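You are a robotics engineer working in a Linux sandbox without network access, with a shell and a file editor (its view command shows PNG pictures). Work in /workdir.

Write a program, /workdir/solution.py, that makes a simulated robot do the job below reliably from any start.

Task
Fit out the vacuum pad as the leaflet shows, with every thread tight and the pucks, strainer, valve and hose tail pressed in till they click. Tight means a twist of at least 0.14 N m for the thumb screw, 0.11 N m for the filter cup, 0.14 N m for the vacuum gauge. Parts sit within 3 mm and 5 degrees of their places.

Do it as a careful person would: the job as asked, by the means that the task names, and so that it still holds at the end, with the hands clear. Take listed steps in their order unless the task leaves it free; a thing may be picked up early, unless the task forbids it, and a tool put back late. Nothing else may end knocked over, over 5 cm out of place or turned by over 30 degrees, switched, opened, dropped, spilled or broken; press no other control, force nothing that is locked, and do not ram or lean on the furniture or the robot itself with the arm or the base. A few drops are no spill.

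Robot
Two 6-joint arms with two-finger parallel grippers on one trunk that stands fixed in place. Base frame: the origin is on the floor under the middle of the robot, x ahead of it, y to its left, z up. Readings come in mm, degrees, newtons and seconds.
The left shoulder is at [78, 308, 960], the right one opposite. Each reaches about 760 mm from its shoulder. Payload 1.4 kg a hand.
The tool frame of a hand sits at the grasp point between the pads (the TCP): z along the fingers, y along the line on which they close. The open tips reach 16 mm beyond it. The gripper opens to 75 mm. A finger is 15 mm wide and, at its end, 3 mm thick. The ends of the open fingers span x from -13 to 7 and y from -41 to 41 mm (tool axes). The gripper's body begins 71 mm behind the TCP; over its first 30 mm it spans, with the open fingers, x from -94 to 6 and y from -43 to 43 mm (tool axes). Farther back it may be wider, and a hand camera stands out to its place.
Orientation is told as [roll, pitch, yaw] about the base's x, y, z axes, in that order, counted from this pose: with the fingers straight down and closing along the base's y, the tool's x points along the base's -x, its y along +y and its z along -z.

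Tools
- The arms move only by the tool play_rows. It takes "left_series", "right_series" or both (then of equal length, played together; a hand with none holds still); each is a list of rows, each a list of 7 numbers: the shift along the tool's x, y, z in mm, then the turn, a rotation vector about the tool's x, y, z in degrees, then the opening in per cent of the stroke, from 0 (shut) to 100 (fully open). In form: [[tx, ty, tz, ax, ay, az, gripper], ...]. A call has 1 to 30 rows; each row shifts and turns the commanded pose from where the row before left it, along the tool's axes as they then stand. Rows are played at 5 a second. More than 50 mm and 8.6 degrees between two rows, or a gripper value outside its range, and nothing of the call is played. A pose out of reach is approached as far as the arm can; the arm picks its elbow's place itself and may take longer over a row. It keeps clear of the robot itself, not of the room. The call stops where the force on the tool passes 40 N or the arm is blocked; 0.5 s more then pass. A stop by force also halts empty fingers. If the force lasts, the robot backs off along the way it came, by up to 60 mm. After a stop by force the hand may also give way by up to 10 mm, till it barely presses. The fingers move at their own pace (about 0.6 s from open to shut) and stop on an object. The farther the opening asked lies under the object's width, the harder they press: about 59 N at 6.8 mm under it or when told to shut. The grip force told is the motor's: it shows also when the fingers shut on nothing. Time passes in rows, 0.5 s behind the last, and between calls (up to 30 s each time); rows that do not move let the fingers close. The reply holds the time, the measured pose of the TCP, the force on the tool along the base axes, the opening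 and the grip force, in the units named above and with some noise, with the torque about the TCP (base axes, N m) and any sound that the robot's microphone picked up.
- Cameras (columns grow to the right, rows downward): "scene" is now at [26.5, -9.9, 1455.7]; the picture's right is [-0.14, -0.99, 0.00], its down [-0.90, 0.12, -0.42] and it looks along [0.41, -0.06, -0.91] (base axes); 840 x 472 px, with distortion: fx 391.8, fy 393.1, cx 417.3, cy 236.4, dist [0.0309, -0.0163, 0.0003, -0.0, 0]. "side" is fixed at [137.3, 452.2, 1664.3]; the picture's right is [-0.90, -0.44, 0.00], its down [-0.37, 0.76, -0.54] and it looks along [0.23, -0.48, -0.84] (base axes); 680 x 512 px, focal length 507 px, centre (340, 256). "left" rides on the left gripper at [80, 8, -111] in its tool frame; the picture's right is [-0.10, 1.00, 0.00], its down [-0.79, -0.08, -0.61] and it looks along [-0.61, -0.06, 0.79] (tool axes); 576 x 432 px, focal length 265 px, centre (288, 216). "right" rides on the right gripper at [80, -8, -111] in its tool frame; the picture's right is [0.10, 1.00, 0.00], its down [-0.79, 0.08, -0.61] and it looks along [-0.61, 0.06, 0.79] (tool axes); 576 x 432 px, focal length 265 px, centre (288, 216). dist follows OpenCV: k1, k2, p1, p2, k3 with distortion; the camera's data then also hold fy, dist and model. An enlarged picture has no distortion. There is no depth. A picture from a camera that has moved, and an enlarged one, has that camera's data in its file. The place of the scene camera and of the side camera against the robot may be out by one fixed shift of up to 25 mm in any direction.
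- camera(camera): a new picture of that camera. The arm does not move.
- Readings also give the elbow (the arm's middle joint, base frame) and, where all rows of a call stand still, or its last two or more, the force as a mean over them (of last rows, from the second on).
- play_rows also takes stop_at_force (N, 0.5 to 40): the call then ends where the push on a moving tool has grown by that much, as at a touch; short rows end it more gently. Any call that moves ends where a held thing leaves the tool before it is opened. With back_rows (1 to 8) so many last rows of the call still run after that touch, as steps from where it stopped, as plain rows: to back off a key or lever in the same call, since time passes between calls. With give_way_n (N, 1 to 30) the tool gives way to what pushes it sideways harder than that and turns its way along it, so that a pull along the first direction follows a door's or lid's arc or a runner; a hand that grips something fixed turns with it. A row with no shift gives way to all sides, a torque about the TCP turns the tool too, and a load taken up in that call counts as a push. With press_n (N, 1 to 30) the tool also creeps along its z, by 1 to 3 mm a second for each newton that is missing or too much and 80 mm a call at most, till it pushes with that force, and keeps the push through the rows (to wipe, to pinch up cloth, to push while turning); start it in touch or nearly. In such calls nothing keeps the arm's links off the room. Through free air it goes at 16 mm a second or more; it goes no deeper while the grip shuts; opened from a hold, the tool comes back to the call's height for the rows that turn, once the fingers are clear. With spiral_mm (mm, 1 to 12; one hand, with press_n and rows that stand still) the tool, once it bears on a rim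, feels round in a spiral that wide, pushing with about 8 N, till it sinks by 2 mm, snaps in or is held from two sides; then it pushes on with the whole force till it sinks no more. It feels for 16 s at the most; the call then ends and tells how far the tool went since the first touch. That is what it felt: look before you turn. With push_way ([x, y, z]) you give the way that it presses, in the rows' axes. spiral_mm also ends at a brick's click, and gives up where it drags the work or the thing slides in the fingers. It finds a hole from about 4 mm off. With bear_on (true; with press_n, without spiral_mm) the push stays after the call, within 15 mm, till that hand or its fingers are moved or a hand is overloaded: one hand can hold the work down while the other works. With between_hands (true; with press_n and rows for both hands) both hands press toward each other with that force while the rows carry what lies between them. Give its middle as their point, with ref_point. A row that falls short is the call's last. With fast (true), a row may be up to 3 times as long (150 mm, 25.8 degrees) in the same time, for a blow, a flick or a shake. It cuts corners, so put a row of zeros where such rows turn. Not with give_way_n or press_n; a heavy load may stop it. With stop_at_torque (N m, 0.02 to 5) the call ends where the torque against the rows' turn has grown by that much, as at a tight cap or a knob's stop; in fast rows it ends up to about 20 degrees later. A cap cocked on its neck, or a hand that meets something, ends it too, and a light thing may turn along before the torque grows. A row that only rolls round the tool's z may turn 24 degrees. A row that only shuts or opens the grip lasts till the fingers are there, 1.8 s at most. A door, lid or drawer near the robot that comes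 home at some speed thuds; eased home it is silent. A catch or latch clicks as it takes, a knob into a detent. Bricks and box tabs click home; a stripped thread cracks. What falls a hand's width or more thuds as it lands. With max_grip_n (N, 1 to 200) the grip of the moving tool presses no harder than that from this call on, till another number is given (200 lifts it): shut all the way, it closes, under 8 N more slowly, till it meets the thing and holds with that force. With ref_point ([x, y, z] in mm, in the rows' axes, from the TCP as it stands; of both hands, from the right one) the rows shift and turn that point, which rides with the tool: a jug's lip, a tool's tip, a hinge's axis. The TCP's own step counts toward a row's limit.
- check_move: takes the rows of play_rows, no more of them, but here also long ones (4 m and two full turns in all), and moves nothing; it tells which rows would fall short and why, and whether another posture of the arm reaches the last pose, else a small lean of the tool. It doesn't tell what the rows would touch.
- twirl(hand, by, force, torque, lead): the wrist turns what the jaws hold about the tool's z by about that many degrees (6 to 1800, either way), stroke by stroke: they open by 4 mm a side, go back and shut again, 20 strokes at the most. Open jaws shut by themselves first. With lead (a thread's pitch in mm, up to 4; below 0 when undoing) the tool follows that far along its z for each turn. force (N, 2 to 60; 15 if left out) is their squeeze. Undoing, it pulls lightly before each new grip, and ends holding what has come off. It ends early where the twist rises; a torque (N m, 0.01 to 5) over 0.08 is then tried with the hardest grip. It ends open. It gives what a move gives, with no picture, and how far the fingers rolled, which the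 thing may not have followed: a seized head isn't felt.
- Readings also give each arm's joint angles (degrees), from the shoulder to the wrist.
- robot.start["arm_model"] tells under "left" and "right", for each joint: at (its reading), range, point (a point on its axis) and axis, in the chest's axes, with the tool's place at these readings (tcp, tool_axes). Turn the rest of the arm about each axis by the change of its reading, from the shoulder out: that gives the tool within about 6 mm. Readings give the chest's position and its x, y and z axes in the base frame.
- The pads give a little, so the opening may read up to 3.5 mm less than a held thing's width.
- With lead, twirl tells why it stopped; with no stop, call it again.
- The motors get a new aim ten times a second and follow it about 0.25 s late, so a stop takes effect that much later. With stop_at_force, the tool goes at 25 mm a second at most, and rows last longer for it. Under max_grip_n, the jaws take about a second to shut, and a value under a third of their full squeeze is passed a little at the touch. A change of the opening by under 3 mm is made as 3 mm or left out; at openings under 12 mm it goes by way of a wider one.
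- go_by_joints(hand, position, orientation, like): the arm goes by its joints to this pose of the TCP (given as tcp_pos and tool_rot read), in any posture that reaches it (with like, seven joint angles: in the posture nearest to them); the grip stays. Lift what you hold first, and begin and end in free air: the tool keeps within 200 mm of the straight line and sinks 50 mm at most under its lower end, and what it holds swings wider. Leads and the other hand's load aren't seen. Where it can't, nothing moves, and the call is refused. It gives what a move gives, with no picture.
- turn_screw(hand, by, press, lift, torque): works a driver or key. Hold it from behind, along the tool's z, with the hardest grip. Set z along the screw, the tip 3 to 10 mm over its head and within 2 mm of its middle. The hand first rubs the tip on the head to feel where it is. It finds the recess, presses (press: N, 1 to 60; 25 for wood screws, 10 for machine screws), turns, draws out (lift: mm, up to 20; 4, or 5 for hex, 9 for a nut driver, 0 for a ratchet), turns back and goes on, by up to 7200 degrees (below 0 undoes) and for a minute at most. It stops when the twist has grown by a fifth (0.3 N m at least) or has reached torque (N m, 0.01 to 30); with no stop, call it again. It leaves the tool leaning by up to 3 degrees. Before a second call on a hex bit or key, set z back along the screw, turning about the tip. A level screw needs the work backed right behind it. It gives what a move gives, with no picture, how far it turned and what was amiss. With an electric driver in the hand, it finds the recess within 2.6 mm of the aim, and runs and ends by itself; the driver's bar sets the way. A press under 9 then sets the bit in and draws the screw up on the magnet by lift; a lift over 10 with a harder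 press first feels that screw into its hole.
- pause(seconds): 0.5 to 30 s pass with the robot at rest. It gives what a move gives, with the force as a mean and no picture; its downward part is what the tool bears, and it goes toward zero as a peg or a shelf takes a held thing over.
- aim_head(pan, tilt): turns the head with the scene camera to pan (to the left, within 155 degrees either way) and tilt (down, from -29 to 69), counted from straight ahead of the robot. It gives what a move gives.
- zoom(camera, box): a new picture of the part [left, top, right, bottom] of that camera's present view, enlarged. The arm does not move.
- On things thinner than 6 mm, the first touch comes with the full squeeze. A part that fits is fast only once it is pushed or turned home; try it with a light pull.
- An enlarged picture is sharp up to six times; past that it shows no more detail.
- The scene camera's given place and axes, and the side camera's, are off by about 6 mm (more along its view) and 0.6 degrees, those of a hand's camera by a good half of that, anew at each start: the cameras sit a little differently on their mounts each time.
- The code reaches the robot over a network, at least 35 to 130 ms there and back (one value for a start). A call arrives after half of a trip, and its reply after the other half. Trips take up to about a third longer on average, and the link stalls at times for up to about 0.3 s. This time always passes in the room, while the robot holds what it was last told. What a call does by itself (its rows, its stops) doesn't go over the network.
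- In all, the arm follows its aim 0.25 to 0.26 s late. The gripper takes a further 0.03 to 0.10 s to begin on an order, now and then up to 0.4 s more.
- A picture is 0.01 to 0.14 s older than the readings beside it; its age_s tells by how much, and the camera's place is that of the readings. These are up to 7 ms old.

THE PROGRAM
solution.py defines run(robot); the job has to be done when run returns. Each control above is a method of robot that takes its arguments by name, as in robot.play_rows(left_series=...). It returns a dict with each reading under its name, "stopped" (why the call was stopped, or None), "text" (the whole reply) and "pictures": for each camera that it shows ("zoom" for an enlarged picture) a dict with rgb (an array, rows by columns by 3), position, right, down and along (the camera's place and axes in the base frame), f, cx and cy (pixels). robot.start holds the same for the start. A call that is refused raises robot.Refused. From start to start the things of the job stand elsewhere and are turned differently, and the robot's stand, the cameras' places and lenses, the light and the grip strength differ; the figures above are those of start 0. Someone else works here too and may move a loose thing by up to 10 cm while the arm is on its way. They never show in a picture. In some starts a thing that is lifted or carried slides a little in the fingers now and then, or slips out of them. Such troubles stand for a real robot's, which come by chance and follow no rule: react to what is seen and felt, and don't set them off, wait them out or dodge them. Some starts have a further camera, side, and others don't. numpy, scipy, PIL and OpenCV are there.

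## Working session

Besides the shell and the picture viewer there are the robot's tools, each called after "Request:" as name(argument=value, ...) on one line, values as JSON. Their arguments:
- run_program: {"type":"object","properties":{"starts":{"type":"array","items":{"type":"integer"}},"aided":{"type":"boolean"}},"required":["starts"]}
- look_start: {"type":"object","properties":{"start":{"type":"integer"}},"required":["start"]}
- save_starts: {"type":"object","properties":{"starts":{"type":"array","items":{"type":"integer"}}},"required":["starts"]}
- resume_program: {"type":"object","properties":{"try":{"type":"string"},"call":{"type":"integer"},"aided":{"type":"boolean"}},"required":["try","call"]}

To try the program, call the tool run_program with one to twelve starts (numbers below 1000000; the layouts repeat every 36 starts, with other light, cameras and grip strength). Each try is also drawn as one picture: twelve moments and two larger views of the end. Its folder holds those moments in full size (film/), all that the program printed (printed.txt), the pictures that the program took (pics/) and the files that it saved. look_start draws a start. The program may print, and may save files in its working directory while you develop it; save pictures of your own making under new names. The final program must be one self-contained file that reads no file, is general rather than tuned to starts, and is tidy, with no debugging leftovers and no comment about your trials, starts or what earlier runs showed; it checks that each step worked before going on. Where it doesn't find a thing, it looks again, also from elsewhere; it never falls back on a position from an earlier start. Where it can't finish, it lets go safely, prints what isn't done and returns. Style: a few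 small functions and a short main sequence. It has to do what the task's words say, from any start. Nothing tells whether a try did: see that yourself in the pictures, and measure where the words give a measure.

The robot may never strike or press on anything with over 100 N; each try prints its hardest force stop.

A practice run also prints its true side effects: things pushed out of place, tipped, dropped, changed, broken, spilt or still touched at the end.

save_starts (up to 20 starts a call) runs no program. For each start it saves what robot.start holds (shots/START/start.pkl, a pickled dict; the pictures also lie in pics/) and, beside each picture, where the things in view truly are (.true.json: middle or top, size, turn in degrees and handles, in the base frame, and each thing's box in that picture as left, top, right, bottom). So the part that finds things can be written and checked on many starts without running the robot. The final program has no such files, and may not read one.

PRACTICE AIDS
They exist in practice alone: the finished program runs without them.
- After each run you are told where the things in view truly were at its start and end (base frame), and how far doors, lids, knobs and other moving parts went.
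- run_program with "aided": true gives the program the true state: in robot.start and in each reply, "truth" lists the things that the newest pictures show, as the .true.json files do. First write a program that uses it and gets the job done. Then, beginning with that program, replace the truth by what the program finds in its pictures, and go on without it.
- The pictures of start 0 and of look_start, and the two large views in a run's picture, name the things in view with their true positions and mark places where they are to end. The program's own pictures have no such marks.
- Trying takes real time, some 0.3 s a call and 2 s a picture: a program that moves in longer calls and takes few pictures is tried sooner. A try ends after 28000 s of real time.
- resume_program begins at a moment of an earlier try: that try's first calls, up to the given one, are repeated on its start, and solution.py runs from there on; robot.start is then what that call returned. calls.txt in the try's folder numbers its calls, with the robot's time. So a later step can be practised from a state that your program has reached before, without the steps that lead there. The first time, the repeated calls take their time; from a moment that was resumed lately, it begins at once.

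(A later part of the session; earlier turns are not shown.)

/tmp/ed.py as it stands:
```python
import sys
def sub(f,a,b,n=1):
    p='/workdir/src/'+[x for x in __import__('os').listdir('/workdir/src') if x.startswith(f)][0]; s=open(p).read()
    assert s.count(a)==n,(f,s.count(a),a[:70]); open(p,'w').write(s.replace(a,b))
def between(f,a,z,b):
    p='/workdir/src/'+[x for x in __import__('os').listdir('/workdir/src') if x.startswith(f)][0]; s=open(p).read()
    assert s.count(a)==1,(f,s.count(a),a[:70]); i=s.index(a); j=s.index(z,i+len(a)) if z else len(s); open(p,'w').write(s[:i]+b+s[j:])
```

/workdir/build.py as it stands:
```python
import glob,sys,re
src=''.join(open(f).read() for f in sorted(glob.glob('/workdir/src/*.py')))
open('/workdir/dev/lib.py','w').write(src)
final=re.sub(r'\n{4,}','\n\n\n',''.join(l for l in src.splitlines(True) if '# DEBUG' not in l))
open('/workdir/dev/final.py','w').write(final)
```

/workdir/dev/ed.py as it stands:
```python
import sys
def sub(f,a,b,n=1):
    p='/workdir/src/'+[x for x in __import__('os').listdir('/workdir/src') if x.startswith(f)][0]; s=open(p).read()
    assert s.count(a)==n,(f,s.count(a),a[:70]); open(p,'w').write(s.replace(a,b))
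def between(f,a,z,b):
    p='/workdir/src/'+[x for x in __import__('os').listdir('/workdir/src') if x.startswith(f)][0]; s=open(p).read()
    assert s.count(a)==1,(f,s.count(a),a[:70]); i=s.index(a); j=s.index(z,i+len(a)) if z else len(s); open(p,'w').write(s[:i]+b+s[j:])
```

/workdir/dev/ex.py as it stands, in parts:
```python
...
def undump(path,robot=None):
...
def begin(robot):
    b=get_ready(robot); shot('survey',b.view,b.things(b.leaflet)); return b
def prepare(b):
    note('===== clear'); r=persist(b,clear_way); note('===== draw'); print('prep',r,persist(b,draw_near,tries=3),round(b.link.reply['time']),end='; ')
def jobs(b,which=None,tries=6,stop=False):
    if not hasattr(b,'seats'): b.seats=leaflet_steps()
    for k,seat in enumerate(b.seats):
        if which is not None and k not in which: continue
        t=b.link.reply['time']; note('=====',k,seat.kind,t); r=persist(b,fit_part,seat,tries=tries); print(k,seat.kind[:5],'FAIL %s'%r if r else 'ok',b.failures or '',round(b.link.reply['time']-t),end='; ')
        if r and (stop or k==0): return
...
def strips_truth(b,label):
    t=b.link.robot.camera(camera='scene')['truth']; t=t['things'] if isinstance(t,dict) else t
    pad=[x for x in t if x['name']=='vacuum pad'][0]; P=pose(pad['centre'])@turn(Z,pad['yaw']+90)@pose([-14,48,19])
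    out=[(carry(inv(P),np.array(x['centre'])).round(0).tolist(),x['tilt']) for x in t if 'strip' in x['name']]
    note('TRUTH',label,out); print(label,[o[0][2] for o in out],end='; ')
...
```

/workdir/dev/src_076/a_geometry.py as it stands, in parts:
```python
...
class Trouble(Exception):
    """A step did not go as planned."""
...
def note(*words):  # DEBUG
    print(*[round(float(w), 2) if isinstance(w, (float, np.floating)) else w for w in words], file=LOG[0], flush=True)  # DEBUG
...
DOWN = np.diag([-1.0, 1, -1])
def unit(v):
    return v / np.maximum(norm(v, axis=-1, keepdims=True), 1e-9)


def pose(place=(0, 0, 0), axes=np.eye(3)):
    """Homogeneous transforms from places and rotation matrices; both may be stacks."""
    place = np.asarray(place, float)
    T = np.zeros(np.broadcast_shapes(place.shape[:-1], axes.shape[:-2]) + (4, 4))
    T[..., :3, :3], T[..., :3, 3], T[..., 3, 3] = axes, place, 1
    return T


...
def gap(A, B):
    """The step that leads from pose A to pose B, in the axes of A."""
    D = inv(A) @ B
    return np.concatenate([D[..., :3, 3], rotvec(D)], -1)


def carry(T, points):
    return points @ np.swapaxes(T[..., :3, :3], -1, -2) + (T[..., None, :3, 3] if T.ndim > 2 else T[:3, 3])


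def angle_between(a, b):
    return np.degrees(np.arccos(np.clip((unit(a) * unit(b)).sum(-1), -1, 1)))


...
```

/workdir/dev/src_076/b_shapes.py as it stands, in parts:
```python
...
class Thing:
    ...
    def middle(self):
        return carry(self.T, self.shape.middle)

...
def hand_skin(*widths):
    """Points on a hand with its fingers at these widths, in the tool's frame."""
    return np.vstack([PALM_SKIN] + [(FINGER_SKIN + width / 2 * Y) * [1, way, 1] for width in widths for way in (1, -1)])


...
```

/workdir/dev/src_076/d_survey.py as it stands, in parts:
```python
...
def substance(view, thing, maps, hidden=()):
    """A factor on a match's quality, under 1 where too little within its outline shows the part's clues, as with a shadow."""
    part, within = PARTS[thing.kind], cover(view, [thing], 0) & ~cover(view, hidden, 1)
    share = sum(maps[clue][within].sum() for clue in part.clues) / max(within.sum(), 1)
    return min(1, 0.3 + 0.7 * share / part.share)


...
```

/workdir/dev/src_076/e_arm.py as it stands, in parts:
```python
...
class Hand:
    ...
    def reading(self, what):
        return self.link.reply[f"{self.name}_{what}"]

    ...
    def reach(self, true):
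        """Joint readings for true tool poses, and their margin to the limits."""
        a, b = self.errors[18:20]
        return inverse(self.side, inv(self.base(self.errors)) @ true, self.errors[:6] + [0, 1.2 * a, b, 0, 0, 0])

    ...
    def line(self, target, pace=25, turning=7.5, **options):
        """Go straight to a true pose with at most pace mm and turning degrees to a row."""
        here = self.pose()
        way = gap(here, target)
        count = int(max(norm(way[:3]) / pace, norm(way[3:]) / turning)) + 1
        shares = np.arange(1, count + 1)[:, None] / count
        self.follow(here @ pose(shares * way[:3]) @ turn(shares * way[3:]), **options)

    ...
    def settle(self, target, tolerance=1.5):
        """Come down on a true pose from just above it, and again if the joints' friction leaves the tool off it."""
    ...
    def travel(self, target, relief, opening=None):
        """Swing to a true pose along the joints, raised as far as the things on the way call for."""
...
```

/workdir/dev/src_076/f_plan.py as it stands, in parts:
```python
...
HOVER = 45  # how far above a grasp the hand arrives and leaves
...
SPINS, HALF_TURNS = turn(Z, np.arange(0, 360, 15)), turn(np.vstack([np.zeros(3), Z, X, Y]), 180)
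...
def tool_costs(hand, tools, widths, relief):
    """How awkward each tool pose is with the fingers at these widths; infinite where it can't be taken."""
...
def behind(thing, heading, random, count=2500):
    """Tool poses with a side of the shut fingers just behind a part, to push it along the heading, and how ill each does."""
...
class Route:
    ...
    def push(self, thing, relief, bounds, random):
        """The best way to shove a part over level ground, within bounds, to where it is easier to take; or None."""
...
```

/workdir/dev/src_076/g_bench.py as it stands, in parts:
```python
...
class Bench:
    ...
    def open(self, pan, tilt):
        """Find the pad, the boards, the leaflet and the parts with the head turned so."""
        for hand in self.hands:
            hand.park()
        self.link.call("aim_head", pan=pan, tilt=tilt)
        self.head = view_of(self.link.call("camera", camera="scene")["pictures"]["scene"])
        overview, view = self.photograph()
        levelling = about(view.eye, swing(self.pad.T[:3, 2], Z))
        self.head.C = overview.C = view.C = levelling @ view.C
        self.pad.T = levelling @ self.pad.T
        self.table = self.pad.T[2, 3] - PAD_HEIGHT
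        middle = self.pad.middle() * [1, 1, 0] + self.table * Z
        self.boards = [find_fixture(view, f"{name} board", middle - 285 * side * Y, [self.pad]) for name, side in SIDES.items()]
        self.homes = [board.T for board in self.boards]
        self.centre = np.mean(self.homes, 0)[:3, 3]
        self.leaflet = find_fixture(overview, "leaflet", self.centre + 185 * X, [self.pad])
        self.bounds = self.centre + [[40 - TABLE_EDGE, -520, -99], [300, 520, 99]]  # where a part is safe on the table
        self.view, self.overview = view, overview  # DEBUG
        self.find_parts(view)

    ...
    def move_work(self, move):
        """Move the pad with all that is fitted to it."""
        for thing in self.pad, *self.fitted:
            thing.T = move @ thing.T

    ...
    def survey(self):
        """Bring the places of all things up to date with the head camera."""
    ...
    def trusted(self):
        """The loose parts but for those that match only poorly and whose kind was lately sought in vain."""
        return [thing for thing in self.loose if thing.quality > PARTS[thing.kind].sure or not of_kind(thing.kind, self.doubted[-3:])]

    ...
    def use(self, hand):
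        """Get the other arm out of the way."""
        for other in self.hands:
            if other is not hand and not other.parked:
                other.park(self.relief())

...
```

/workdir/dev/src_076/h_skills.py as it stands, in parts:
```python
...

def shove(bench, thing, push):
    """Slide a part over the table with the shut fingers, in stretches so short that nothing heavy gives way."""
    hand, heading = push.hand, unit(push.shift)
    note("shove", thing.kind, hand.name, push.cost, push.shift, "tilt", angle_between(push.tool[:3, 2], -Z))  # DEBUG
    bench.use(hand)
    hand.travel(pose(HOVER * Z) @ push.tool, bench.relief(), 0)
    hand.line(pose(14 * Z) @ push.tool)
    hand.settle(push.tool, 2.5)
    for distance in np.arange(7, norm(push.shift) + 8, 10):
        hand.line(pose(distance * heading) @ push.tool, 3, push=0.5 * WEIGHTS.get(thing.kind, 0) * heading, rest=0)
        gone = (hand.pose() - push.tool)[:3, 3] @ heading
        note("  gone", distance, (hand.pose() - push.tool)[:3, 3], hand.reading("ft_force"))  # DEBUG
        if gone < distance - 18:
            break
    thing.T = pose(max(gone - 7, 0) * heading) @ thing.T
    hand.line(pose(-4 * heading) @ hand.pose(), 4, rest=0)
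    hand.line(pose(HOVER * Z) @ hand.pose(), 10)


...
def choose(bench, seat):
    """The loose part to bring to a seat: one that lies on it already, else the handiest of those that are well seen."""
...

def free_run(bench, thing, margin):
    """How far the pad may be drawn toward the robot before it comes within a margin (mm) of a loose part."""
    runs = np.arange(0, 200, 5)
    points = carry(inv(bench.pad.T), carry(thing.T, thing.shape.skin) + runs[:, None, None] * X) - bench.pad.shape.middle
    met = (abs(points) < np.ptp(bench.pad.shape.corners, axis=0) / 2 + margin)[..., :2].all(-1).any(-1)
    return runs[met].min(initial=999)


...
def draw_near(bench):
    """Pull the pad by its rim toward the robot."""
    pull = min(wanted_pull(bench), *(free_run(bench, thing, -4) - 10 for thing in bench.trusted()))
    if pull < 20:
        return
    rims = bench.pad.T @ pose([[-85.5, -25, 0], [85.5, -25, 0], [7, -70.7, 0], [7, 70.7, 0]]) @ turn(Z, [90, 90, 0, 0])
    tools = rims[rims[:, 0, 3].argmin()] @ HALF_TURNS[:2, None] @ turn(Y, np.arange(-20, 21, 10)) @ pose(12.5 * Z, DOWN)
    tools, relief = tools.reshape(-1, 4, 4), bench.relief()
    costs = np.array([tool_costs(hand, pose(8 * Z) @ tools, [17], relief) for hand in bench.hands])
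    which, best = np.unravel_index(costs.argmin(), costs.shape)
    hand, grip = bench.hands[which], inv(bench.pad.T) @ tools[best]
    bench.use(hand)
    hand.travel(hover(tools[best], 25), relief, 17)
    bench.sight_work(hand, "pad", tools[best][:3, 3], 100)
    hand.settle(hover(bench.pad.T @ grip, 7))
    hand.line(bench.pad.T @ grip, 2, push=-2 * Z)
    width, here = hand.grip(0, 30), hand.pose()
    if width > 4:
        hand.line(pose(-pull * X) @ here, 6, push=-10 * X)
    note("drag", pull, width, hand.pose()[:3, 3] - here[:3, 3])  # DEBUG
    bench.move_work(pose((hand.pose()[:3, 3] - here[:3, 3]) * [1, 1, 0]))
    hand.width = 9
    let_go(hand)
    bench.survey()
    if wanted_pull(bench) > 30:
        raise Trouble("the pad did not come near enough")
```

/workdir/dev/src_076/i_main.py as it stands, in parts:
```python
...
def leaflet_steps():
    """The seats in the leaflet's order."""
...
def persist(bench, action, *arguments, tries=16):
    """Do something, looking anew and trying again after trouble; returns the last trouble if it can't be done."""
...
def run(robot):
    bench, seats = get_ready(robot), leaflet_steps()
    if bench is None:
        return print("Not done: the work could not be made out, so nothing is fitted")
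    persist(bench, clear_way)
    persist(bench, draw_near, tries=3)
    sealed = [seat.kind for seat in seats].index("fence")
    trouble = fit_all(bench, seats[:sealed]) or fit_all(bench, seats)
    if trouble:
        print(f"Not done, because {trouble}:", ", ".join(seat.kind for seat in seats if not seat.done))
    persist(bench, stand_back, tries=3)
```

```bash
cd /workdir; cat src/e_arm.py
```

```text
# ---------------------------------------------------------------- the arms

# joint offsets, displacement of the base, displacement of the camera, sag under gravity
ERROR_SIZES = np.array([3, 3, 3, 3, 3, 5] + [8, 8, 8, 0.8, 0.8, 0.8] + [3, 3, 4, 0.4, 0.4, 0.4] + [0.6] * 4)
LAGS = np.outer([-1, 1], [0.2, 0.7, 0.6, 0.42, 0.4, 0.42])  # degrees by which each joint trails, going down and going up
STIFFNESS = np.array([80, 80, 80, 10, 10, 10])  # N m per radian
FINGER_ENDS = np.array([[5.2, -39.05, 14], [5.2, 39.05, 14]])  # the middles of the open fingers' ends, in the tool's frame


class Link:
    """The robot, with its latest readings."""

    def __init__(self, robot):
        self.robot, self.reply = robot, robot.start
        self.clicked = False  # whether a part was heard to snap in, and not to pop out again

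    def call(self, control, **arguments):
        try:
            reply = getattr(self.robot, control)(**arguments)
        except self.robot.Refused as refusal:
            raise Trouble(f"{control} was refused: {refusal}") from refusal
        if "left_tcp_pos" in reply:
            self.reply = reply
            self.clicked = ("snap" in reply["text"] or self.clicked) and not re.search(r"\bpop\b", reply["text"])
            for line in reply["text"].split("\n"):  # DEBUG
                if "heard" in line: note("   <<", line)  # DEBUG
            if reply["stopped"]: note("STOPPED", control, reply["time"], reply["stopped"])  # DEBUG
        return reply

    def zoom(self, camera, middle, width, size):
        """An enlarged picture about a pixel, kept within a picture of that size."""
        extent = np.minimum(np.rint(width * size / size[0]), size)
        corner = np.rint(np.clip(middle - extent / 2, 0, size - extent))
        return self.call("zoom", camera=camera, box=[int(k) for k in (*corner, *(corner + extent))])["pictures"]["zoom"]


class Hand:
    """One arm, with a model of how its true pose differs from its readings."""

    def __init__(self, link, name):
        self.link, self.name, self.side = link, name, SIDES[name]
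        self.white, self.opening = np.full(3, 200.0), 75.0
        self.lags = LAGS.copy()
        self.wanted = self.way = np.zeros(6)  # the joint angles that the last move was to end at, and their way there
        self.aim, self.parked = self.read_pose(), False
        self.held = self.hold = self.width = None  # the thing in the fingers, its pose in the tool's frame, its width
        self.source = None  # the tool's pose as it took that thing
        self.setbacks = []  # the tool's poses at which the present step has failed
        s = self.side
        axes = np.array([[0.0973 * s, -0.7875, -0.6086], [0.9952, 0.0768 * s, 0.0597 * s], [0, -0.6116, 0.7912]])
        self.mount = pose([80.5, -8 * s, -111], Rotation.from_matrix(axes).as_matrix())
        self.lens = view_of(link.robot.start["pictures"][name], self.mount)
        self.forget()

    def forget(self):
        self.errors, self.sightings = np.zeros(len(ERROR_SIZES)), []
        self.lens.rgb[:] = 0  # the brightest that each pixel has been, so that only the fingers stay dark

    def reading(self, what):
        return self.link.reply[f"{self.name}_{what}"]

    def joints(self):
        return np.delete(self.reading("joint angles"), 2)

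    def read_pose(self):
        axes = Rotation.from_euler("xyz", self.reading("tool_rot"), degrees=True).as_matrix()
        return pose(self.reading("tcp_pos"), axes @ DOWN)

    def truly(self, read, errors=None):
        """The true tool pose for a pose as read."""
        errors = self.errors if errors is None else errors
        q = inverse(self.side, read)[0]
        upper, fore, hand = np.moveaxis(np.sin(np.radians(np.cumsum(q[..., 1:4], -1))), -1, 0)
        zero, (a, b, c, d) = 0 * upper, errors[18:]
        sag = np.stack([zero, a * (upper + 0.6 * fore), b * fore, c * hand, d * np.cos(np.radians(q[..., 4])), zero], -1)
        return self.base(errors) @ forward(self.side, q + errors[:6] + sag) @ inv(forward(self.side, q)) @ read

    def base(self, errors):
        return about([430, 0, 780], step(errors[6:12]))

    def as_read(self, true):
        read = true
        for _ in range(4):
            read = read @ inv(self.truly(read)) @ true
        return read

    def reach(self, true):
        """Joint readings for true tool poses, and their margin to the limits."""
        a, b = self.errors[18:20]
        return inverse(self.side, inv(self.base(self.errors)) @ true, self.errors[:6] + [0, 1.2 * a, b, 0, 0, 0])

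    def pose(self):
        return self.truly(self.read_pose())

    def camera_mount(self, errors=None):
        return self.mount @ step((self.errors if errors is None else errors)[12:18])

    def learn(self, view, seen):
        """Refit the error model, given a whole view with the fingers open and the camera's true pose for it."""
        self.sightings.append((self.read_pose(), seen))
        self.lens.rgb = np.maximum(self.lens.rgb, view.rgb)
        reads, cameras = (np.array(column) for column in zip(*self.sightings))
        ends = np.array([dark_peak(self.lens, pixel) for pixel in self.lens.project(FINGER_ENDS)])

        def misfit(x):
            errors = x * ERROR_SIZES
            mount = self.camera_mount(errors)
            apart = gap(self.truly(reads, errors) @ mount, cameras) / [0.6, 0.6, 0.5, 0.12, 0.12, 0.12]
            beside = (self.lens.project(carry(self.mount @ inv(mount), FINGER_ENDS)) - ends) / 0.2 * (len(reads) > 4)
            return np.concatenate([apart.ravel(), beside.ravel(), x])

        self.errors = least_squares(misfit, self.errors / ERROR_SIZES, loss="soft_l1", f_scale=2, max_nfev=15).x * ERROR_SIZES

    def fingers(self):
        return [Thing("finger", self.pose() @ pose(way * self.reading("grip_width") / 2 * Y), FINGERS[way]) for way in (1, -1)]

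    def look(self, point=None, half=0):
        """A view from the hand's camera, enlarged to half mm around the point if one is given."""
        C = self.pose() @ self.camera_mount()
        if point is None:
            picture = self.link.call("camera", camera=self.name)["pictures"][self.name]
        else:
            whole = View(self.lens.rgb, C, self.lens.focal, self.lens.centre)
            width = max(2 * half * whole.scale(point) * 1.4, whole.size[0] / 6)
            picture = self.link.zoom(self.name, whole.project(point), width, whole.size)
        view = view_of(picture, C)
        view.white = self.white
        return view

    def go(self, read):
        """Go to a pose (as read) by the joints, after which the commanded pose is known exactly."""
        angles = Rotation.from_matrix(read[:3, :3] @ DOWN).as_euler("xyz", degrees=True)
        reply = self.link.call("go_by_joints", hand=self.name, position=read[:3, 3].tolist(), orientation=angles.tolist(),
                               like=np.insert(inverse(self.side, read)[0], 2, 0).tolist())
        self.aim, self.parked = self.read_pose() if reply["stopped"] else read, False

    def play(self, aims, openings=None, **options):
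        """Command these poses (as read) one after the other, splitting steps that are too long for a row."""
        rows = []
        for aim, self.opening in zip(aims, [self.opening] * len(aims) if openings is None else openings):
            way = gap(self.aim, aim)
            count = int(max(norm(way[:3]) / 49, norm(way[3:]) / 8.5) / (3 if options.get("fast") else 1)) + 1
            for target in [self.aim @ step(way * (k + 1) / count) for k in range(count)]:
                row = gap(self.aim, target)
                rows.append([*row[:3].round(1), *row[3:].round(2), min(100, self.opening / 0.75)])  # as fine as the robot takes it
                self.aim, self.parked = self.aim @ step(np.array(rows[-1][:6])), False
        for start in range(0, len(rows), 30):
            reply = self.link.call("play_rows", **{f"{self.name}_series": np.array(rows[start:start + 30]).tolist()}, **options)
            if self.held:
                self.held.T = self.pose() @ self.hold
            if reply["stopped"] or "out of reach" in reply["text"]:
                note("SHORT", [line for line in reply["text"].split("\n") if "reach" in line], len(rows), [x.name for x in __import__("traceback").extract_stack()[-6:-1]])  # DEBUG
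                self.aim = self.read_pose()
                raise Trouble(reply["stopped"]) if reply["stopped"] else OutOfReach(f"the {self.name} arm is at its limit")

    def lead(self, poses, push=(0, 0, 0)):
        """Commands for true poses that lead each joint by its friction and by what it gives under the push (N)."""
        q = inverse(self.side, self.as_read(poses))[0]
        motion = np.diff(np.vstack([self.joints(), q]), axis=0)
        for k in range(1, len(q)):
            motion[k] += 0.6 * motion[k - 1]
        tips = forward(self.side, q[:, None] + np.vstack([np.zeros(6), np.eye(6) * 0.01]))[..., :3, 3]
        levers = (tips[:, 1:] - tips[:, :1]) / np.radians(0.01) / 1000
        weight = WEIGHTS.get(self.held.kind, 0) if self.held else 0
        way = np.clip(motion / 0.25, -1, 1)
        self.wanted, self.way = q[-1], way[-1]
        ahead = self.lags[0] + (self.lags[1] - self.lags[0]) * (1 + way) / 2
        ahead += np.degrees((levers * (push + weight * Z)[..., None, :]).sum(-1) / STIFFNESS)
        return forward(self.side, q + ahead)

    def follow(self, poses, push=(0, 0, 0), rest=1, **options):
        aims = self.lead(np.array(poses), push)
        self.play(np.concatenate([aims] + [aims[-1:]] * rest), **options)

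    def line(self, target, pace=25, turning=7.5, **options):
        """Go straight to a true pose with at most pace mm and turning degrees to a row."""
        here = self.pose()
        way = gap(here, target)
        count = int(max(norm(way[:3]) / pace, norm(way[3:]) / turning)) + 1
        shares = np.arange(1, count + 1)[:, None] / count
        self.follow(here @ pose(shares * way[:3]) @ turn(shares * way[3:]), **options)

    def adapt(self):
        """After a move through free air, correct the lags by what the joints have fallen short."""
        short = self.wanted - inverse(self.side, self.read_pose())[0]
        if abs(short).max() < 1.5:
            self.lags += 0.15 * short.clip(-0.6, 0.6) * (np.outer([-1, 1], self.way) > 0.9)
            self.lags = self.lags.clip(LAGS - 0.6, LAGS + 0.6)

    def settle(self, target, tolerance=1.5):
        """Come down on a true pose from just above it, and again if the joints' friction leaves the tool off it."""
        aim, blocked = target, 0
        for _ in range(4):
            self.line(hover(aim, 10), 12, rest=0)
            self.line(aim, 3)
            left = (target - self.pose())[:3, 3]
            note("  settle", left)  # DEBUG
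            if left[2] < -3.5:
                blocked += 1
            else:
                self.adapt()
                aim = pose(0.4 * left) @ aim
            if norm(left) < tolerance or blocked == 2:
                break

    def grip(self, opening, force=200):
        """Open or shut the fingers; returns how wide they then are."""
        self.play([self.aim], [opening], max_grip_n=force)
        return self.reading("grip_width")

    def travel(self, target, relief, opening=None):
        """Swing to a true pose along the joints, raised as far as the things on the way call for."""
        ends = inverse(self.side, np.array([self.read_pose(), self.as_read(target)]))[0]
        points = hand_skin(self.opening)
        if self.held:
            points = np.vstack([points, carry(self.hold, self.held.shape.skin)])

        def raised(shares, angles):
            q = ends[0] + np.outer(shares, ends[1] - ends[0])
            unfold = np.outer(np.clip(q[:, 2] / 100 - 0.9, 0, 0.6), [0, 0, -1, 1, 0, 0])
            return forward(self.side, np.clip(q + np.c_[angles] * (unfold + [0, -1, 0, 1, 0, 0]), LOWEST + 2, HIGHEST - 2))

        for angle in range(0, 40, 2):
            placed = carry(self.truly(raised(np.linspace(0, 1, 50), [angle])), points)
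            if (placed[..., 2] - relief.under(placed)[..., -1]).min() > 10:
                break
        across = int(2 + (abs(ends[1] - ends[0]) / [8, 8, 8, 13, 13, 15]).max())
        ramp = ease(np.arange(1, angle // 3 + 2) / (angle // 3 + 1)) * angle if angle else []
        shares = [0] * len(ramp) + [*ease(np.arange(1, across + 1) / across)] + [1] * len(ramp)
        angles = [*ramp] + [angle] * across + [angle - a for a in ramp]
        self.opening = self.opening if opening is None else opening
        try:
            self.follow(self.truly(raised(shares, angles)), fast=True)
        except OutOfReach:
            note("ASTRAY", ends, angle)  # DEBUG
            self.go(self.as_read(pose(60 * Z) @ target))
            self.line(target)
        before = self.read_pose()  # DEBUG
        self.go(self.aim)
        if norm(gap(before, self.read_pose())[:3]) > 2.5: note("anchor", self.name, gap(before, self.read_pose()))  # DEBUG
        if norm(gap(self.read_pose(), self.aim)[:3]) > 25:
            raise Trouble(f"the {self.name} arm did not get to its aim")
        self.adapt()

    def park(self, relief=None):
        """Move out of the head camera's view."""
        place = pose([150, -480 * self.side, 1000], DOWN)
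        if not self.parked:
            if relief:
                self.travel(self.truly(place), relief)
            else:
                self.go(place)
            self.parked = True


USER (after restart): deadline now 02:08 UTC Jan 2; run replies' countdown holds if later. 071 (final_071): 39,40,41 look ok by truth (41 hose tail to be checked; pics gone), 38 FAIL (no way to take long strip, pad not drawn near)
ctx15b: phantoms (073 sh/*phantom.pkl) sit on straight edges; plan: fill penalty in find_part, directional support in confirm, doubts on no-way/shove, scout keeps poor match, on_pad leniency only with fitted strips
```

```bash
cd /workdir/dev
cat > p82.py <<'E'
from ed import *
sub('g_','''        self.homes = [board.T for board in self.boards]
        self.centre = np.mean(self.homes, 0)[:3, 3]
''','''        self.centre, self.pad_home = np.mean([board.T[:3, 3] for board in self.boards], 0), self.pad.middle()
''')
sub('h_','''def free_run(bench, thing, margin):
    """How far the pad may be drawn toward the robot before it comes within a margin (mm) of a loose part."""
''','''def free_run(bench, thing, margin, heading=-X):
    """How far the pad may be slid, by default toward the robot, before it comes within a margin (mm) of a thing."""
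''')
sub('h_','+ runs[:, None, None] * X) - bench.pad.shape.middle','- runs[:, None, None] * heading) - bench.pad.shape.middle')
sub('h_','''        raise Trouble("the pad did not come near enough")
''','''        raise Trouble("the pad did not come near enough")


def slide_back(bench):
    """Push the pad back to about where it stood, with no more force than that takes."""
    way, relief = (bench.pad_home - bench.pad.middle()) * [1, 1, 0], bench.relief()
    if norm(way) < 35:
        return
    heading = unit(way)
    run = min(norm(way) - 15, *(free_run(bench, board, -4, heading) - 10 for board in bench.boards))
    tools, flaws = behind(bench.pad, heading, bench.random)
    costs = np.array([np.where(hand.reach(pose(way) @ tools)[1] > 5, tool_costs(hand, tools, [0], relief) + 4 * flaws, np.inf)
                      for hand in bench.hands])
    if run < 10 or np.isinf(costs.min()):
        raise Trouble("there is no way to push the pad back")
    which, best = np.unravel_index(costs.argmin(), costs.shape)
    hand, tool, gone, force = bench.hands[which], tools[best], 0, 0
    note("slide back", hand.name, run, costs.min(), "tilt", angle_between(tool[:3, 2], -Z), tool[:3, 3] - bench.table * Z)  # DEBUG
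    get_behind(bench, hand, tool)
    while gone < run + 7 and force < 28:
        hand.line(pose((gone + 6) * heading) @ tool, 2.5, push=force * heading, rest=0)
        before, gone = gone, (hand.pose() - tool)[:3, 3] @ heading
        force += 1.5 * (gone - before < 3)
        note("  gone", force, gap(tool, hand.pose())[3:], (hand.pose() - tool)[:3, 3], hand.reading("ft_force"))  # DEBUG
    bench.move_work(pose(max(gone - 7, 0) * heading))
    back_off(hand, heading)
    bench.survey()
    if norm(bench.pad_home - bench.pad.middle()) > 40:
        raise Trouble("the pad did not go back to its place")
''')
sub('h_','''def shove(bench, thing, push):''','''def get_behind(bench, hand, tool):
    """Come down on a pose with the fingers shut."""
    bench.use(hand)
    hand.travel(pose(HOVER * Z) @ tool, bench.relief(), 0)
    hand.line(pose(14 * Z) @ tool)
    hand.settle(tool, 2.5)


def back_off(hand, heading):
    hand.line(pose(-4 * heading) @ hand.pose(), 4, rest=0)
    hand.line(pose(HOVER * Z) @ hand.pose(), 10)


def shove(bench, thing, push):''')
sub('h_','''    bench.use(hand)
    hand.travel(pose(HOVER * Z) @ push.tool, bench.relief(), 0)
    hand.line(pose(14 * Z) @ push.tool)
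    hand.settle(push.tool, 2.5)
''','''    get_behind(bench, hand, push.tool)
''')
sub('h_','''    thing.T = pose(max(gone - 7, 0) * heading) @ thing.T
    hand.line(pose(-4 * heading) @ hand.pose(), 4, rest=0)
    hand.line(pose(HOVER * Z) @ hand.pose(), 10)
''','''    thing.T = pose(max(gone - 7, 0) * heading) @ thing.T
    back_off(hand, heading)
''')
sub('i_','''        print(f"Not done, because {trouble}:", ", ".join(seat.kind for seat in seats if not seat.done))
''','''        print(f"Not done, because {trouble}:", ", ".join(seat.kind for seat in seats if not seat.done))
    elif persist(bench, slide_back, tries=3):
        print("Not done: the fitted pad is not back where it stood")
''')
E
grep -n "homes" ../src/*.py; python3 p82.py && cd .. && python3 build.py; grep -n "homes" src/*.py; cd dev; cat > sb.py <<'E'
from ex import *
for f in 'e34','e37','e38':
    b=undump('ck/%s.pkl'%f); b.loose=[]; home=b.pad.middle(); b.move_work(pose(-115*X))
    for s in leaflet_steps(): b.fitted.append(Thing(s.kind,s.pose(b)))
    way=(home-b.pad.middle()); heading=unit(way); relief=b.relief()
    pts=carry(b.pad.T,b.pad.shape.skin)-b.pad.middle(); pts=pts[abs(pts@np.cross(Z,heading))<6]; print(pts[pts[:,0]<-95].round())
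    tools,flaws=behind(b.pad,heading,b.random)
    print([free_run(b,x,-4,heading) for x in b.boards],[free_run(b,x,8,heading) for x in b.boards])
    for hand in b.hands:
        c=np.where(hand.reach(pose(way)@tools)[1]>5,tool_costs(hand,tools,[0],relief)+4*flaws,np.inf)
        for k in np.argsort(c)[:3]: print(f,hand.name,c[k].round(1),flaws[k].round(2),tools[k][:3,3]-b.pad.middle()*[1,1,0]-b.table*Z,tools[k][:3,2].round(2),tools[k][:3,0].round(2),carry(tools[k],hand_skin(0))[:,2].min()-b.table)
E
OMP_NUM_THREADS=1 python3 sb.py
```

```text
../src/g_bench.py:29:        self.homes = [board.T for board in self.boards]
../src/g_bench.py:30:        self.centre = np.mean(self.homes, 0)[:3, 3]
[[-104.   -2.    2.]
 [-103.    6.   14.]
 [-120.    1.  -18.]
 [-120.   -1.  -10.]
 [-120.   -1.    2.]
 [-111.    1.  -18.]
 [-111.    1.    2.]]
[np.int64(999), np.int64(999)] [np.int64(999), np.int64(999)]
e34 left 16.5 3.23 [-123.5    5.4   32.5] [-0.5 -0.4 -0.8] [-0.   0.9 -0.4] 15.47790305533647
e34 left inf 1.36 [-132.1    2.5   -3.8] [ 0.1  0.  -1. ] [ 0.9 -0.3  0.1] -21.223139490595372
e34 left inf 1.28 [-131.7   11.1   17.9] [-0.1 -0.7 -0.7] [ 1.  -0.1  0. ] 4.401277206771283
e34 right 12.6 1.93 [-126.7   -1.5   28.3] [-0.6  0.1 -0.8] [-0.  -1.  -0.1] 12.220632458723912
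e34 right 14.7 2.9 [-122.6   -2.6   33.5] [-0.5  0.1 -0.8] [ 0.  -1.  -0.1] 16.992810743649898
e34 right 16.8 3.21 [-120.6   -2.3   33.3] [-0.6  0.1 -0.8] [-0.  -1.  -0.1] 17.735027019837844
[[-103.    1.    1.]
 [-103.    0.   14.]
 [-120.   -6.  -19.]
 [-120.    5.  -19.]
 [-110.   -6.  -19.]
 [-110.   -6.    1.]
 [-110.    5.  -19.]
 [-110.    5.    1.]]
[np.int64(999), np.int64(999)] [np.int64(999), np.int64(999)]
e37 left 10.7 1.55 [-112.5    0.3   37.4] [-0.5 -0.1 -0.9] [ 0.1 -1.   0.1] 20.89351060733793
e37 left 13.2 1.97 [-111.4    4.    38.7] [-0.4 -0.7 -0.7] [-0.5  0.7 -0.5] 23.33070540638346
e37 left 13.6 2.78 [-113.4    0.8   37.6] [-0.3 -0.3 -0.9] [-0.3  0.9 -0.2] 20.288732023293278
e37 right inf 1.65 [-128.7    6.7   14.1] [-0.1 -0.2 -1. ] [-0.1 -1.   0.2] -3.68224071769032
e37 right inf 1.52 [-130.5  -21.2   25.6] [ 0.4 -0.6 -0.7] [-0.8 -0.7  0.1] 10.634444811376625
e37 right inf 1.58 [-132.4   -3.1   13.2] [ 0.2 -0.2 -1. ] [-0.2  1.  -0.2] -4.559701394066565
[[-103.   -4.    1.]
 [-103.   -5.   14.]
 [-104.    5.    1.]
 [-120.   -1.  -19.]
 [-120.    1.  -10.]
 [-120.    1.    1.]
 [-111.   -0.  -19.]
 [-111.   -0.    1.]]
[np.int64(999), np.int64(999)] [np.int64(999), np.int64(999)]
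e38 left 1.0 0.11 [-131.5   -0.    24. ] [-0.   0.1 -1. ] [-0.   1.   0.1] 6.659202583441356
e38 left 1.5 0.18 [-131.5    2.7   24.9] [-0.  -0.3 -0.9] [-0.1  0.9 -0.3] 7.017311998264518
e38 left 1.6 0.25 [-131.    -0.    25.8] [-0.1  0.1 -1. ] [-0.1  1.   0.1] 8.362893717323004
e38 right 1.5 0.03 [-132.2    0.2   19.1] [ 0.1  0.1 -1. ] [-0.  -1.  -0.1] 1.64726275491887
e38 right 1.7 0.12 [-131.7    1.    23.1] [ 0.  0. -1.] [-0.1 -1.  -0.1] 6.073773451382294
e38 right 1.8 0.23 [-131.4   -1.5   23.2] [-0.   0.3 -0.9] [ 0.1 -0.9 -0.3] 5.465425698076274
```

```bash
cd /workdir/dev; cat > p83.py <<'E'
from ed import *
between('h_','    tools, flaws = behind(bench.pad, heading','    if run < 10 or','''    sides = carry(bench.pad.T, bench.pad.shape.middle + [[-120, 0, 0], [120, 0, 0], [0, -135, 0], [0, 135, 0]])
    tools = pose(sides[(sides @ heading).argmin()] - 12 * heading + 9 * Z) @ SPINS[6:19] @ pose(axes=DOWN)
    costs = np.array([tool_costs(hand, tools, [0], relief) + 30 / hand.reach(pose(way) @ tools)[1].clip(0.5) for hand in bench.hands])
''')
E
python3 p83.py && cd .. && python3 build.py && cat > solution.py <<'E'
import sys; sys.path.insert(0,'/workdir/dev')
from ex import *
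@safe
def run(robot):
    b=begin(robot); prepare(b)
    jobs(b,[0,1,10],tries=8)
    strips_truth(b,'before')
    note('===== back'); print('back',persist(b,slide_back,tries=3),b.failures,(b.pad_home-b.pad.middle()).round())
    persist(b,stand_back,tries=2); strips_truth(b,'after')
E
```

```text
(no output)
```

Request:
run_program(starts=[42,43,1,35], aided=true)

```text
start 42: the program ran to its end; ended at 1010 s after 766 calls; force stops 0; side effects: none; picture: runs/077_start42/film.png
truly, at the start (base frame, mm): vacuum pad middle [521.0, -84.0, 758.0], turned -89.0 degrees; long seal strip middle [574.0, 140.0, 764.0], turned 84.0 degrees; long seal strip middle [560.0, 236.0, 764.0], turned -90.0 degrees; short seal strip middle [560.0, 192.0, 764.0], turned -90.0 degrees; short seal strip middle [383.0, 326.0, 746.0], turned -60.0 degrees; wooden fence middle [560.0, 100.0, 770.0], turned 0.0 degrees; manifold block middle [592.0, -422.0, 778.0], turned 98.0 degrees; filter cartridge middle [500.0, -237.0, 749.0], turned 2.0 degrees; thumb screw middle [415.0, -395.0, 767.0], turned -89.0 degrees; thumb screw middle [428.0, -526.0, 748.0], turned 67.0 degrees; bronze strainer middle [414.0, -340.0, 758.0], turned -89.0 degrees; support puck middle [482.0, 354.0, 748.0], turned -149.0 degrees; support puck middle [420.0, 215.0, 757.0], turned -90.0 degrees; support puck middle [420.0, 165.0, 757.0], turned -90.0 degrees; support puck middle [377.0, 185.0, 748.0], turned 21.0 degrees; filter cup middle [566.0, -283.0, 778.0], turned -89.0 degrees
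truly, at the end (base frame, mm): vacuum pad middle [516.0, -83.0, 758.0], turned -96.0 degrees; long seal strip middle [574.0, 140.0, 764.0], turned 84.0 degrees; long seal strip middle [560.0, 236.0, 764.0], turned -90.0 degrees; short seal strip middle [581.0, -47.0, 779.0], turned 174.0 degrees; short seal strip middle [390.0, 361.0, 746.0], turned 150.0 degrees; wooden fence middle [560.0, 100.0, 770.0], turned 0.0 degrees; manifold block middle [495.0, -143.0, 780.0], turned -96.0 degrees; filter cartridge middle [469.0, -335.0, 767.0], turned 61.0 degrees; thumb screw middle [532.0, -182.0, 775.0], turned 73.0 degrees; thumb screw middle [428.0, -526.0, 748.0], turned 67.0 degrees; bronze strainer middle [414.0, -340.0, 758.0], turned -89.0 degrees; support puck middle [482.0, 354.0, 748.0], turned -149.0 degrees; support puck middle [420.0, 215.0, 757.0], turned -90.0 degrees; support puck middle [420.0, 165.0, 757.0], turned -90.0 degrees; support puck middle [377.0, 185.0, 748.0], turned 21.0 degrees; filter cup middle [566.0, -283.0, 778.0], turned -89.0 degrees
Trying again, as the fingers missed the hose tail
Trying again, as the hose tail had to be shoved
Trying again, as the hose tail had to be shoved
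prep None None 372; 0 manif ok  89; 1 screw ok  191; Trying again, as the short strip is not where it was
Trying again, as the short strip does not go into the groove
10 short ok 2 314; before [-13.0, -13.0, 2.0, -31.0]; back None 0 [ 5. -1. -1.]
after [-13.0, -13.0, 2.0, -31.0]; cpu 137

start 43: the program ran to its end; ended at 1390 s after 1109 calls; force stops 1, the hardest at 40 N; side effects: none; picture: runs/077_start43/film.png
truly, at the start (base frame, mm): vacuum pad middle [461.0, -81.0, 758.0], turned -92.0 degrees; long seal strip middle [278.0, 178.0, 746.0], turned -178.0 degrees; long seal strip middle [454.0, 299.0, 764.0], turned -105.0 degrees; short seal strip middle [460.0, 192.0, 764.0], turned -90.0 degrees; short seal strip middle [460.0, 148.0, 764.0], turned -90.0 degrees; wooden fence middle [460.0, 100.0, 770.0], turned 0.0 degrees; manifold block middle [460.0, -411.0, 778.0], turned -90.0 degrees; filter cartridge middle [378.0, -333.0, 770.0], turned -167.0 degrees; thumb screw middle [464.0, -502.0, 748.0], turned -51.0 degrees; thumb screw middle [274.0, -450.0, 748.0], turned -133.0 degrees; bronze strainer middle [320.0, -345.0, 758.0], turned -90.0 degrees; support puck middle [294.0, 353.0, 748.0], turned 150.0 degrees; support puck middle [339.0, 339.0, 748.0], turned -33.0 degrees; support puck middle [320.0, 165.0, 757.0], turned -90.0 degrees; support puck middle [320.0, 115.0, 757.0], turned -90.0 degrees; filter cup middle [459.0, -325.0, 778.0], turned 38.0 degrees
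truly, at the end (base frame, mm): vacuum pad middle [449.0, -81.0, 758.0], turned -96.0 degrees; long seal strip middle [278.0, 178.0, 746.0], turned -178.0 degrees; long seal strip middle [454.0, 299.0, 764.0], turned -105.0 degrees; short seal strip middle [514.0, -37.0, 779.0], turned 175.0 degrees; short seal strip middle [350.0, 268.0, 764.0], turned -150.0 degrees; wooden fence middle [460.0, 100.0, 770.0], turned 0.0 degrees; manifold block middle [429.0, -141.0, 780.0], turned -96.0 degrees; filter cartridge middle [378.0, -333.0, 770.0], turned -167.0 degrees; thumb screw middle [466.0, -180.0, 775.0], turned -131.0 degrees; thumb screw middle [274.0, -450.0, 748.0], turned -133.0 degrees; bronze strainer middle [320.0, -345.0, 758.0], turned -90.0 degrees; support puck middle [294.0, 353.0, 748.0], turned 150.0 degrees; support puck middle [339.0, 339.0, 748.0], turned -33.0 degrees; support puck middle [320.0, 165.0, 757.0], turned -90.0 degrees; support puck middle [320.0, 115.0, 757.0], turned -90.0 degrees; filter cup middle [459.0, -325.0, 778.0], turned 38.0 degrees
prep None None 143; 0 manif ok  45; 1 screw ok  213; Trying again, as the short strip does not go into the groove
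Trying again, as the short strip does not go into the groove
Trying again, as the short strip does not go down
Trying again, as the short strip is wedged
Trying again, as the short strip does not go down
Trying again, as the short strip does not go into the groove
Trying again, as the short strip is wedged
Trying again, as stopped in row 1 (right hand): the force on the tool passed its limit at 40 N (the readings are from after the stop); the commanded pose is now the measured one
10 short FAIL stopped in row 1 (right hand): the force on the tool passed its limit at 40 N (the readings are from after the stop); the commanded pose is now the measured one 7 942; before [-31.0, -13.0, 5.0, -13.0]; back None 0 [13. -0. -0.]
after [-31.0, -13.0, 2.0, -13.0]; cpu 152

start 1: the program ran to its end; ended at 670 s after 508 calls; force stops 0; side effects: none; picture: runs/077_start1/film.png
truly, at the start (base frame, mm): vacuum pad middle [530.0, 110.0, 758.0], turned -90.0 degrees; long seal strip middle [560.0, 480.0, 764.0], turned -90.0 degrees; long seal strip middle [560.0, 436.0, 764.0], turned -90.0 degrees; short seal strip middle [503.0, 408.0, 764.0], turned -94.0 degrees; short seal strip middle [428.0, 266.0, 746.0], turned 92.0 degrees; wooden fence middle [560.0, 300.0, 770.0], turned 0.0 degrees; manifold block middle [560.0, -211.0, 778.0], turned -90.0 degrees; filter cartridge middle [453.0, -142.0, 770.0], turned 97.0 degrees; thumb screw middle [420.0, -200.0, 767.0], turned -90.0 degrees; thumb screw middle [505.0, -321.0, 748.0], turned -82.0 degrees; bronze strainer middle [420.0, -145.0, 758.0], turned -90.0 degrees; support puck middle [397.0, 529.0, 748.0], turned -126.0 degrees; support puck middle [420.0, 465.0, 757.0], turned -179.0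 degrees; support puck middle [353.0, 455.0, 748.0], turned 41.0 degrees; support puck middle [569.0, 533.0, 748.0], turned 101.0 degrees; filter cup middle [542.0, -112.0, 778.0], turned 75.0 degrees
truly, at the end (base frame, mm): vacuum pad middle [525.0, 97.0, 758.0], turned -89.0 degrees; long seal strip middle [560.0, 480.0, 764.0], turned -90.0 degrees; long seal strip middle [560.0, 436.0, 764.0], turned -90.0 degrees; short seal strip middle [585.0, 148.0, 779.0], turned -179.0 degrees; short seal strip middle [428.0, 266.0, 746.0], turned 92.0 degrees; wooden fence middle [560.0, 300.0, 770.0], turned 0.0 degrees; manifold block middle [512.0, 35.0, 780.0], turned -89.0 degrees; filter cartridge middle [453.0, -142.0, 770.0], turned 97.0 degrees; thumb screw middle [553.0, 0.0, 775.0], turned 67.0 degrees; thumb screw middle [505.0, -321.0, 748.0], turned -82.0 degrees; bronze strainer middle [420.0, -145.0, 758.0], turned -90.0 degrees; support puck middle [397.0, 529.0, 748.0], turned -126.0 degrees; support puck middle [420.0, 465.0, 757.0], turned -179.0 degrees; support puck middle [353.0, 455.0, 748.0], turned 41.0 degrees; support puck middle [569.0, 533.0, 748.0], turned 101.0 degrees; filter cup middle [542.0, -112.0, 778.0], turned 75.0 degrees
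prep None None 185; Trying again, as the fingers missed the manifold
0 manif ok 1 100; 1 screw ok  202; 10 short ok  148; before [-13.0, -13.0, 2.0, -31.0]; back None 0 [ 5. 13.  0.]
after [-13.0, -13.0, 2.0, -31.0]; cpu 88

start 35: the program ran to its end; ended at 816 s after 646 calls; force stops 0; side effects: none; picture: runs/077_start35/film.png
truly, at the start (base frame, mm): vacuum pad middle [530.0, -40.0, 758.0], turned -90.0 degrees; long seal strip middle [560.0, 330.0, 764.0], turned -90.0 degrees; long seal strip middle [560.0, 286.0, 764.0], turned -90.0 degrees; short seal strip middle [560.0, 242.0, 764.0], turned -90.0 degrees; short seal strip middle [420.0, 255.0, 764.0], turned -40.0 degrees; wooden fence middle [560.0, 150.0, 770.0], turned 0.0 degrees; manifold block middle [593.0, -424.0, 778.0], turned -49.0 degrees; filter cartridge middle [489.0, -300.0, 770.0], turned 56.0 degrees; thumb screw middle [405.0, -343.0, 767.0], turned -90.0 degrees; thumb screw middle [451.0, -477.0, 748.0], turned -78.0 degrees; bronze strainer middle [405.0, -288.0, 758.0], turned -90.0 degrees; support puck middle [435.0, 395.0, 748.0], turned 154.0 degrees; support puck middle [390.0, 388.0, 748.0], turned -107.0 degrees; support puck middle [408.0, 117.0, 747.0], turned 80.0 degrees; support puck middle [420.0, 165.0, 757.0], turned -90.0 degrees; filter cup middle [555.0, -295.0, 778.0], turned -150.0 degrees
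truly, at the end (base frame, mm): vacuum pad middle [404.0, -39.0, 757.0], turned -90.0 degrees; long seal strip middle [560.0, 330.0, 764.0], turned -90.0 degrees; long seal strip middle [560.0, 286.0, 764.0], turned -90.0 degrees; short seal strip middle [560.0, 242.0, 764.0], turned -90.0 degrees; short seal strip middle [464.0, 10.0, 779.0], turned 180.0 degrees; wooden fence middle [560.0, 150.0, 770.0], turned 0.0 degrees; manifold block middle [389.0, -101.0, 779.0], turned -90.0 degrees; filter cartridge middle [489.0, -300.0, 770.0], turned 56.0 degrees; thumb screw middle [430.0, -136.0, 774.0], turned 160.0 degrees; thumb screw middle [451.0, -477.0, 748.0], turned -78.0 degrees; bronze strainer middle [405.0, -288.0, 758.0], turned -90.0 degrees; support puck middle [435.0, 395.0, 748.0], turned 154.0 degrees; support puck middle [390.0, 388.0, 748.0], turned -107.0 degrees; support puck middle [408.0, 117.0, 747.0], turned 80.0 degrees; support puck middle [420.0, 165.0, 757.0], turned -90.0 degrees; filter cup middle [555.0, -295.0, 778.0], turned -150.0 degrees
prep None None 148; 0 manif ok  42; 1 screw ok  181; Trying again, as the short strip does not go down
10 short ok 1 294; before [-12.0, -12.0, -12.0, 3.0]; Trying again, as the pad did not go back to its place
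Trying again, as the pad did not go back to its place
Trying again, as the pad did not go back to its place
back the pad did not go back to its place 2 [126.   1.   1.]
after [-12.0, -12.0, -12.0, 3.0]; cpu 95
```

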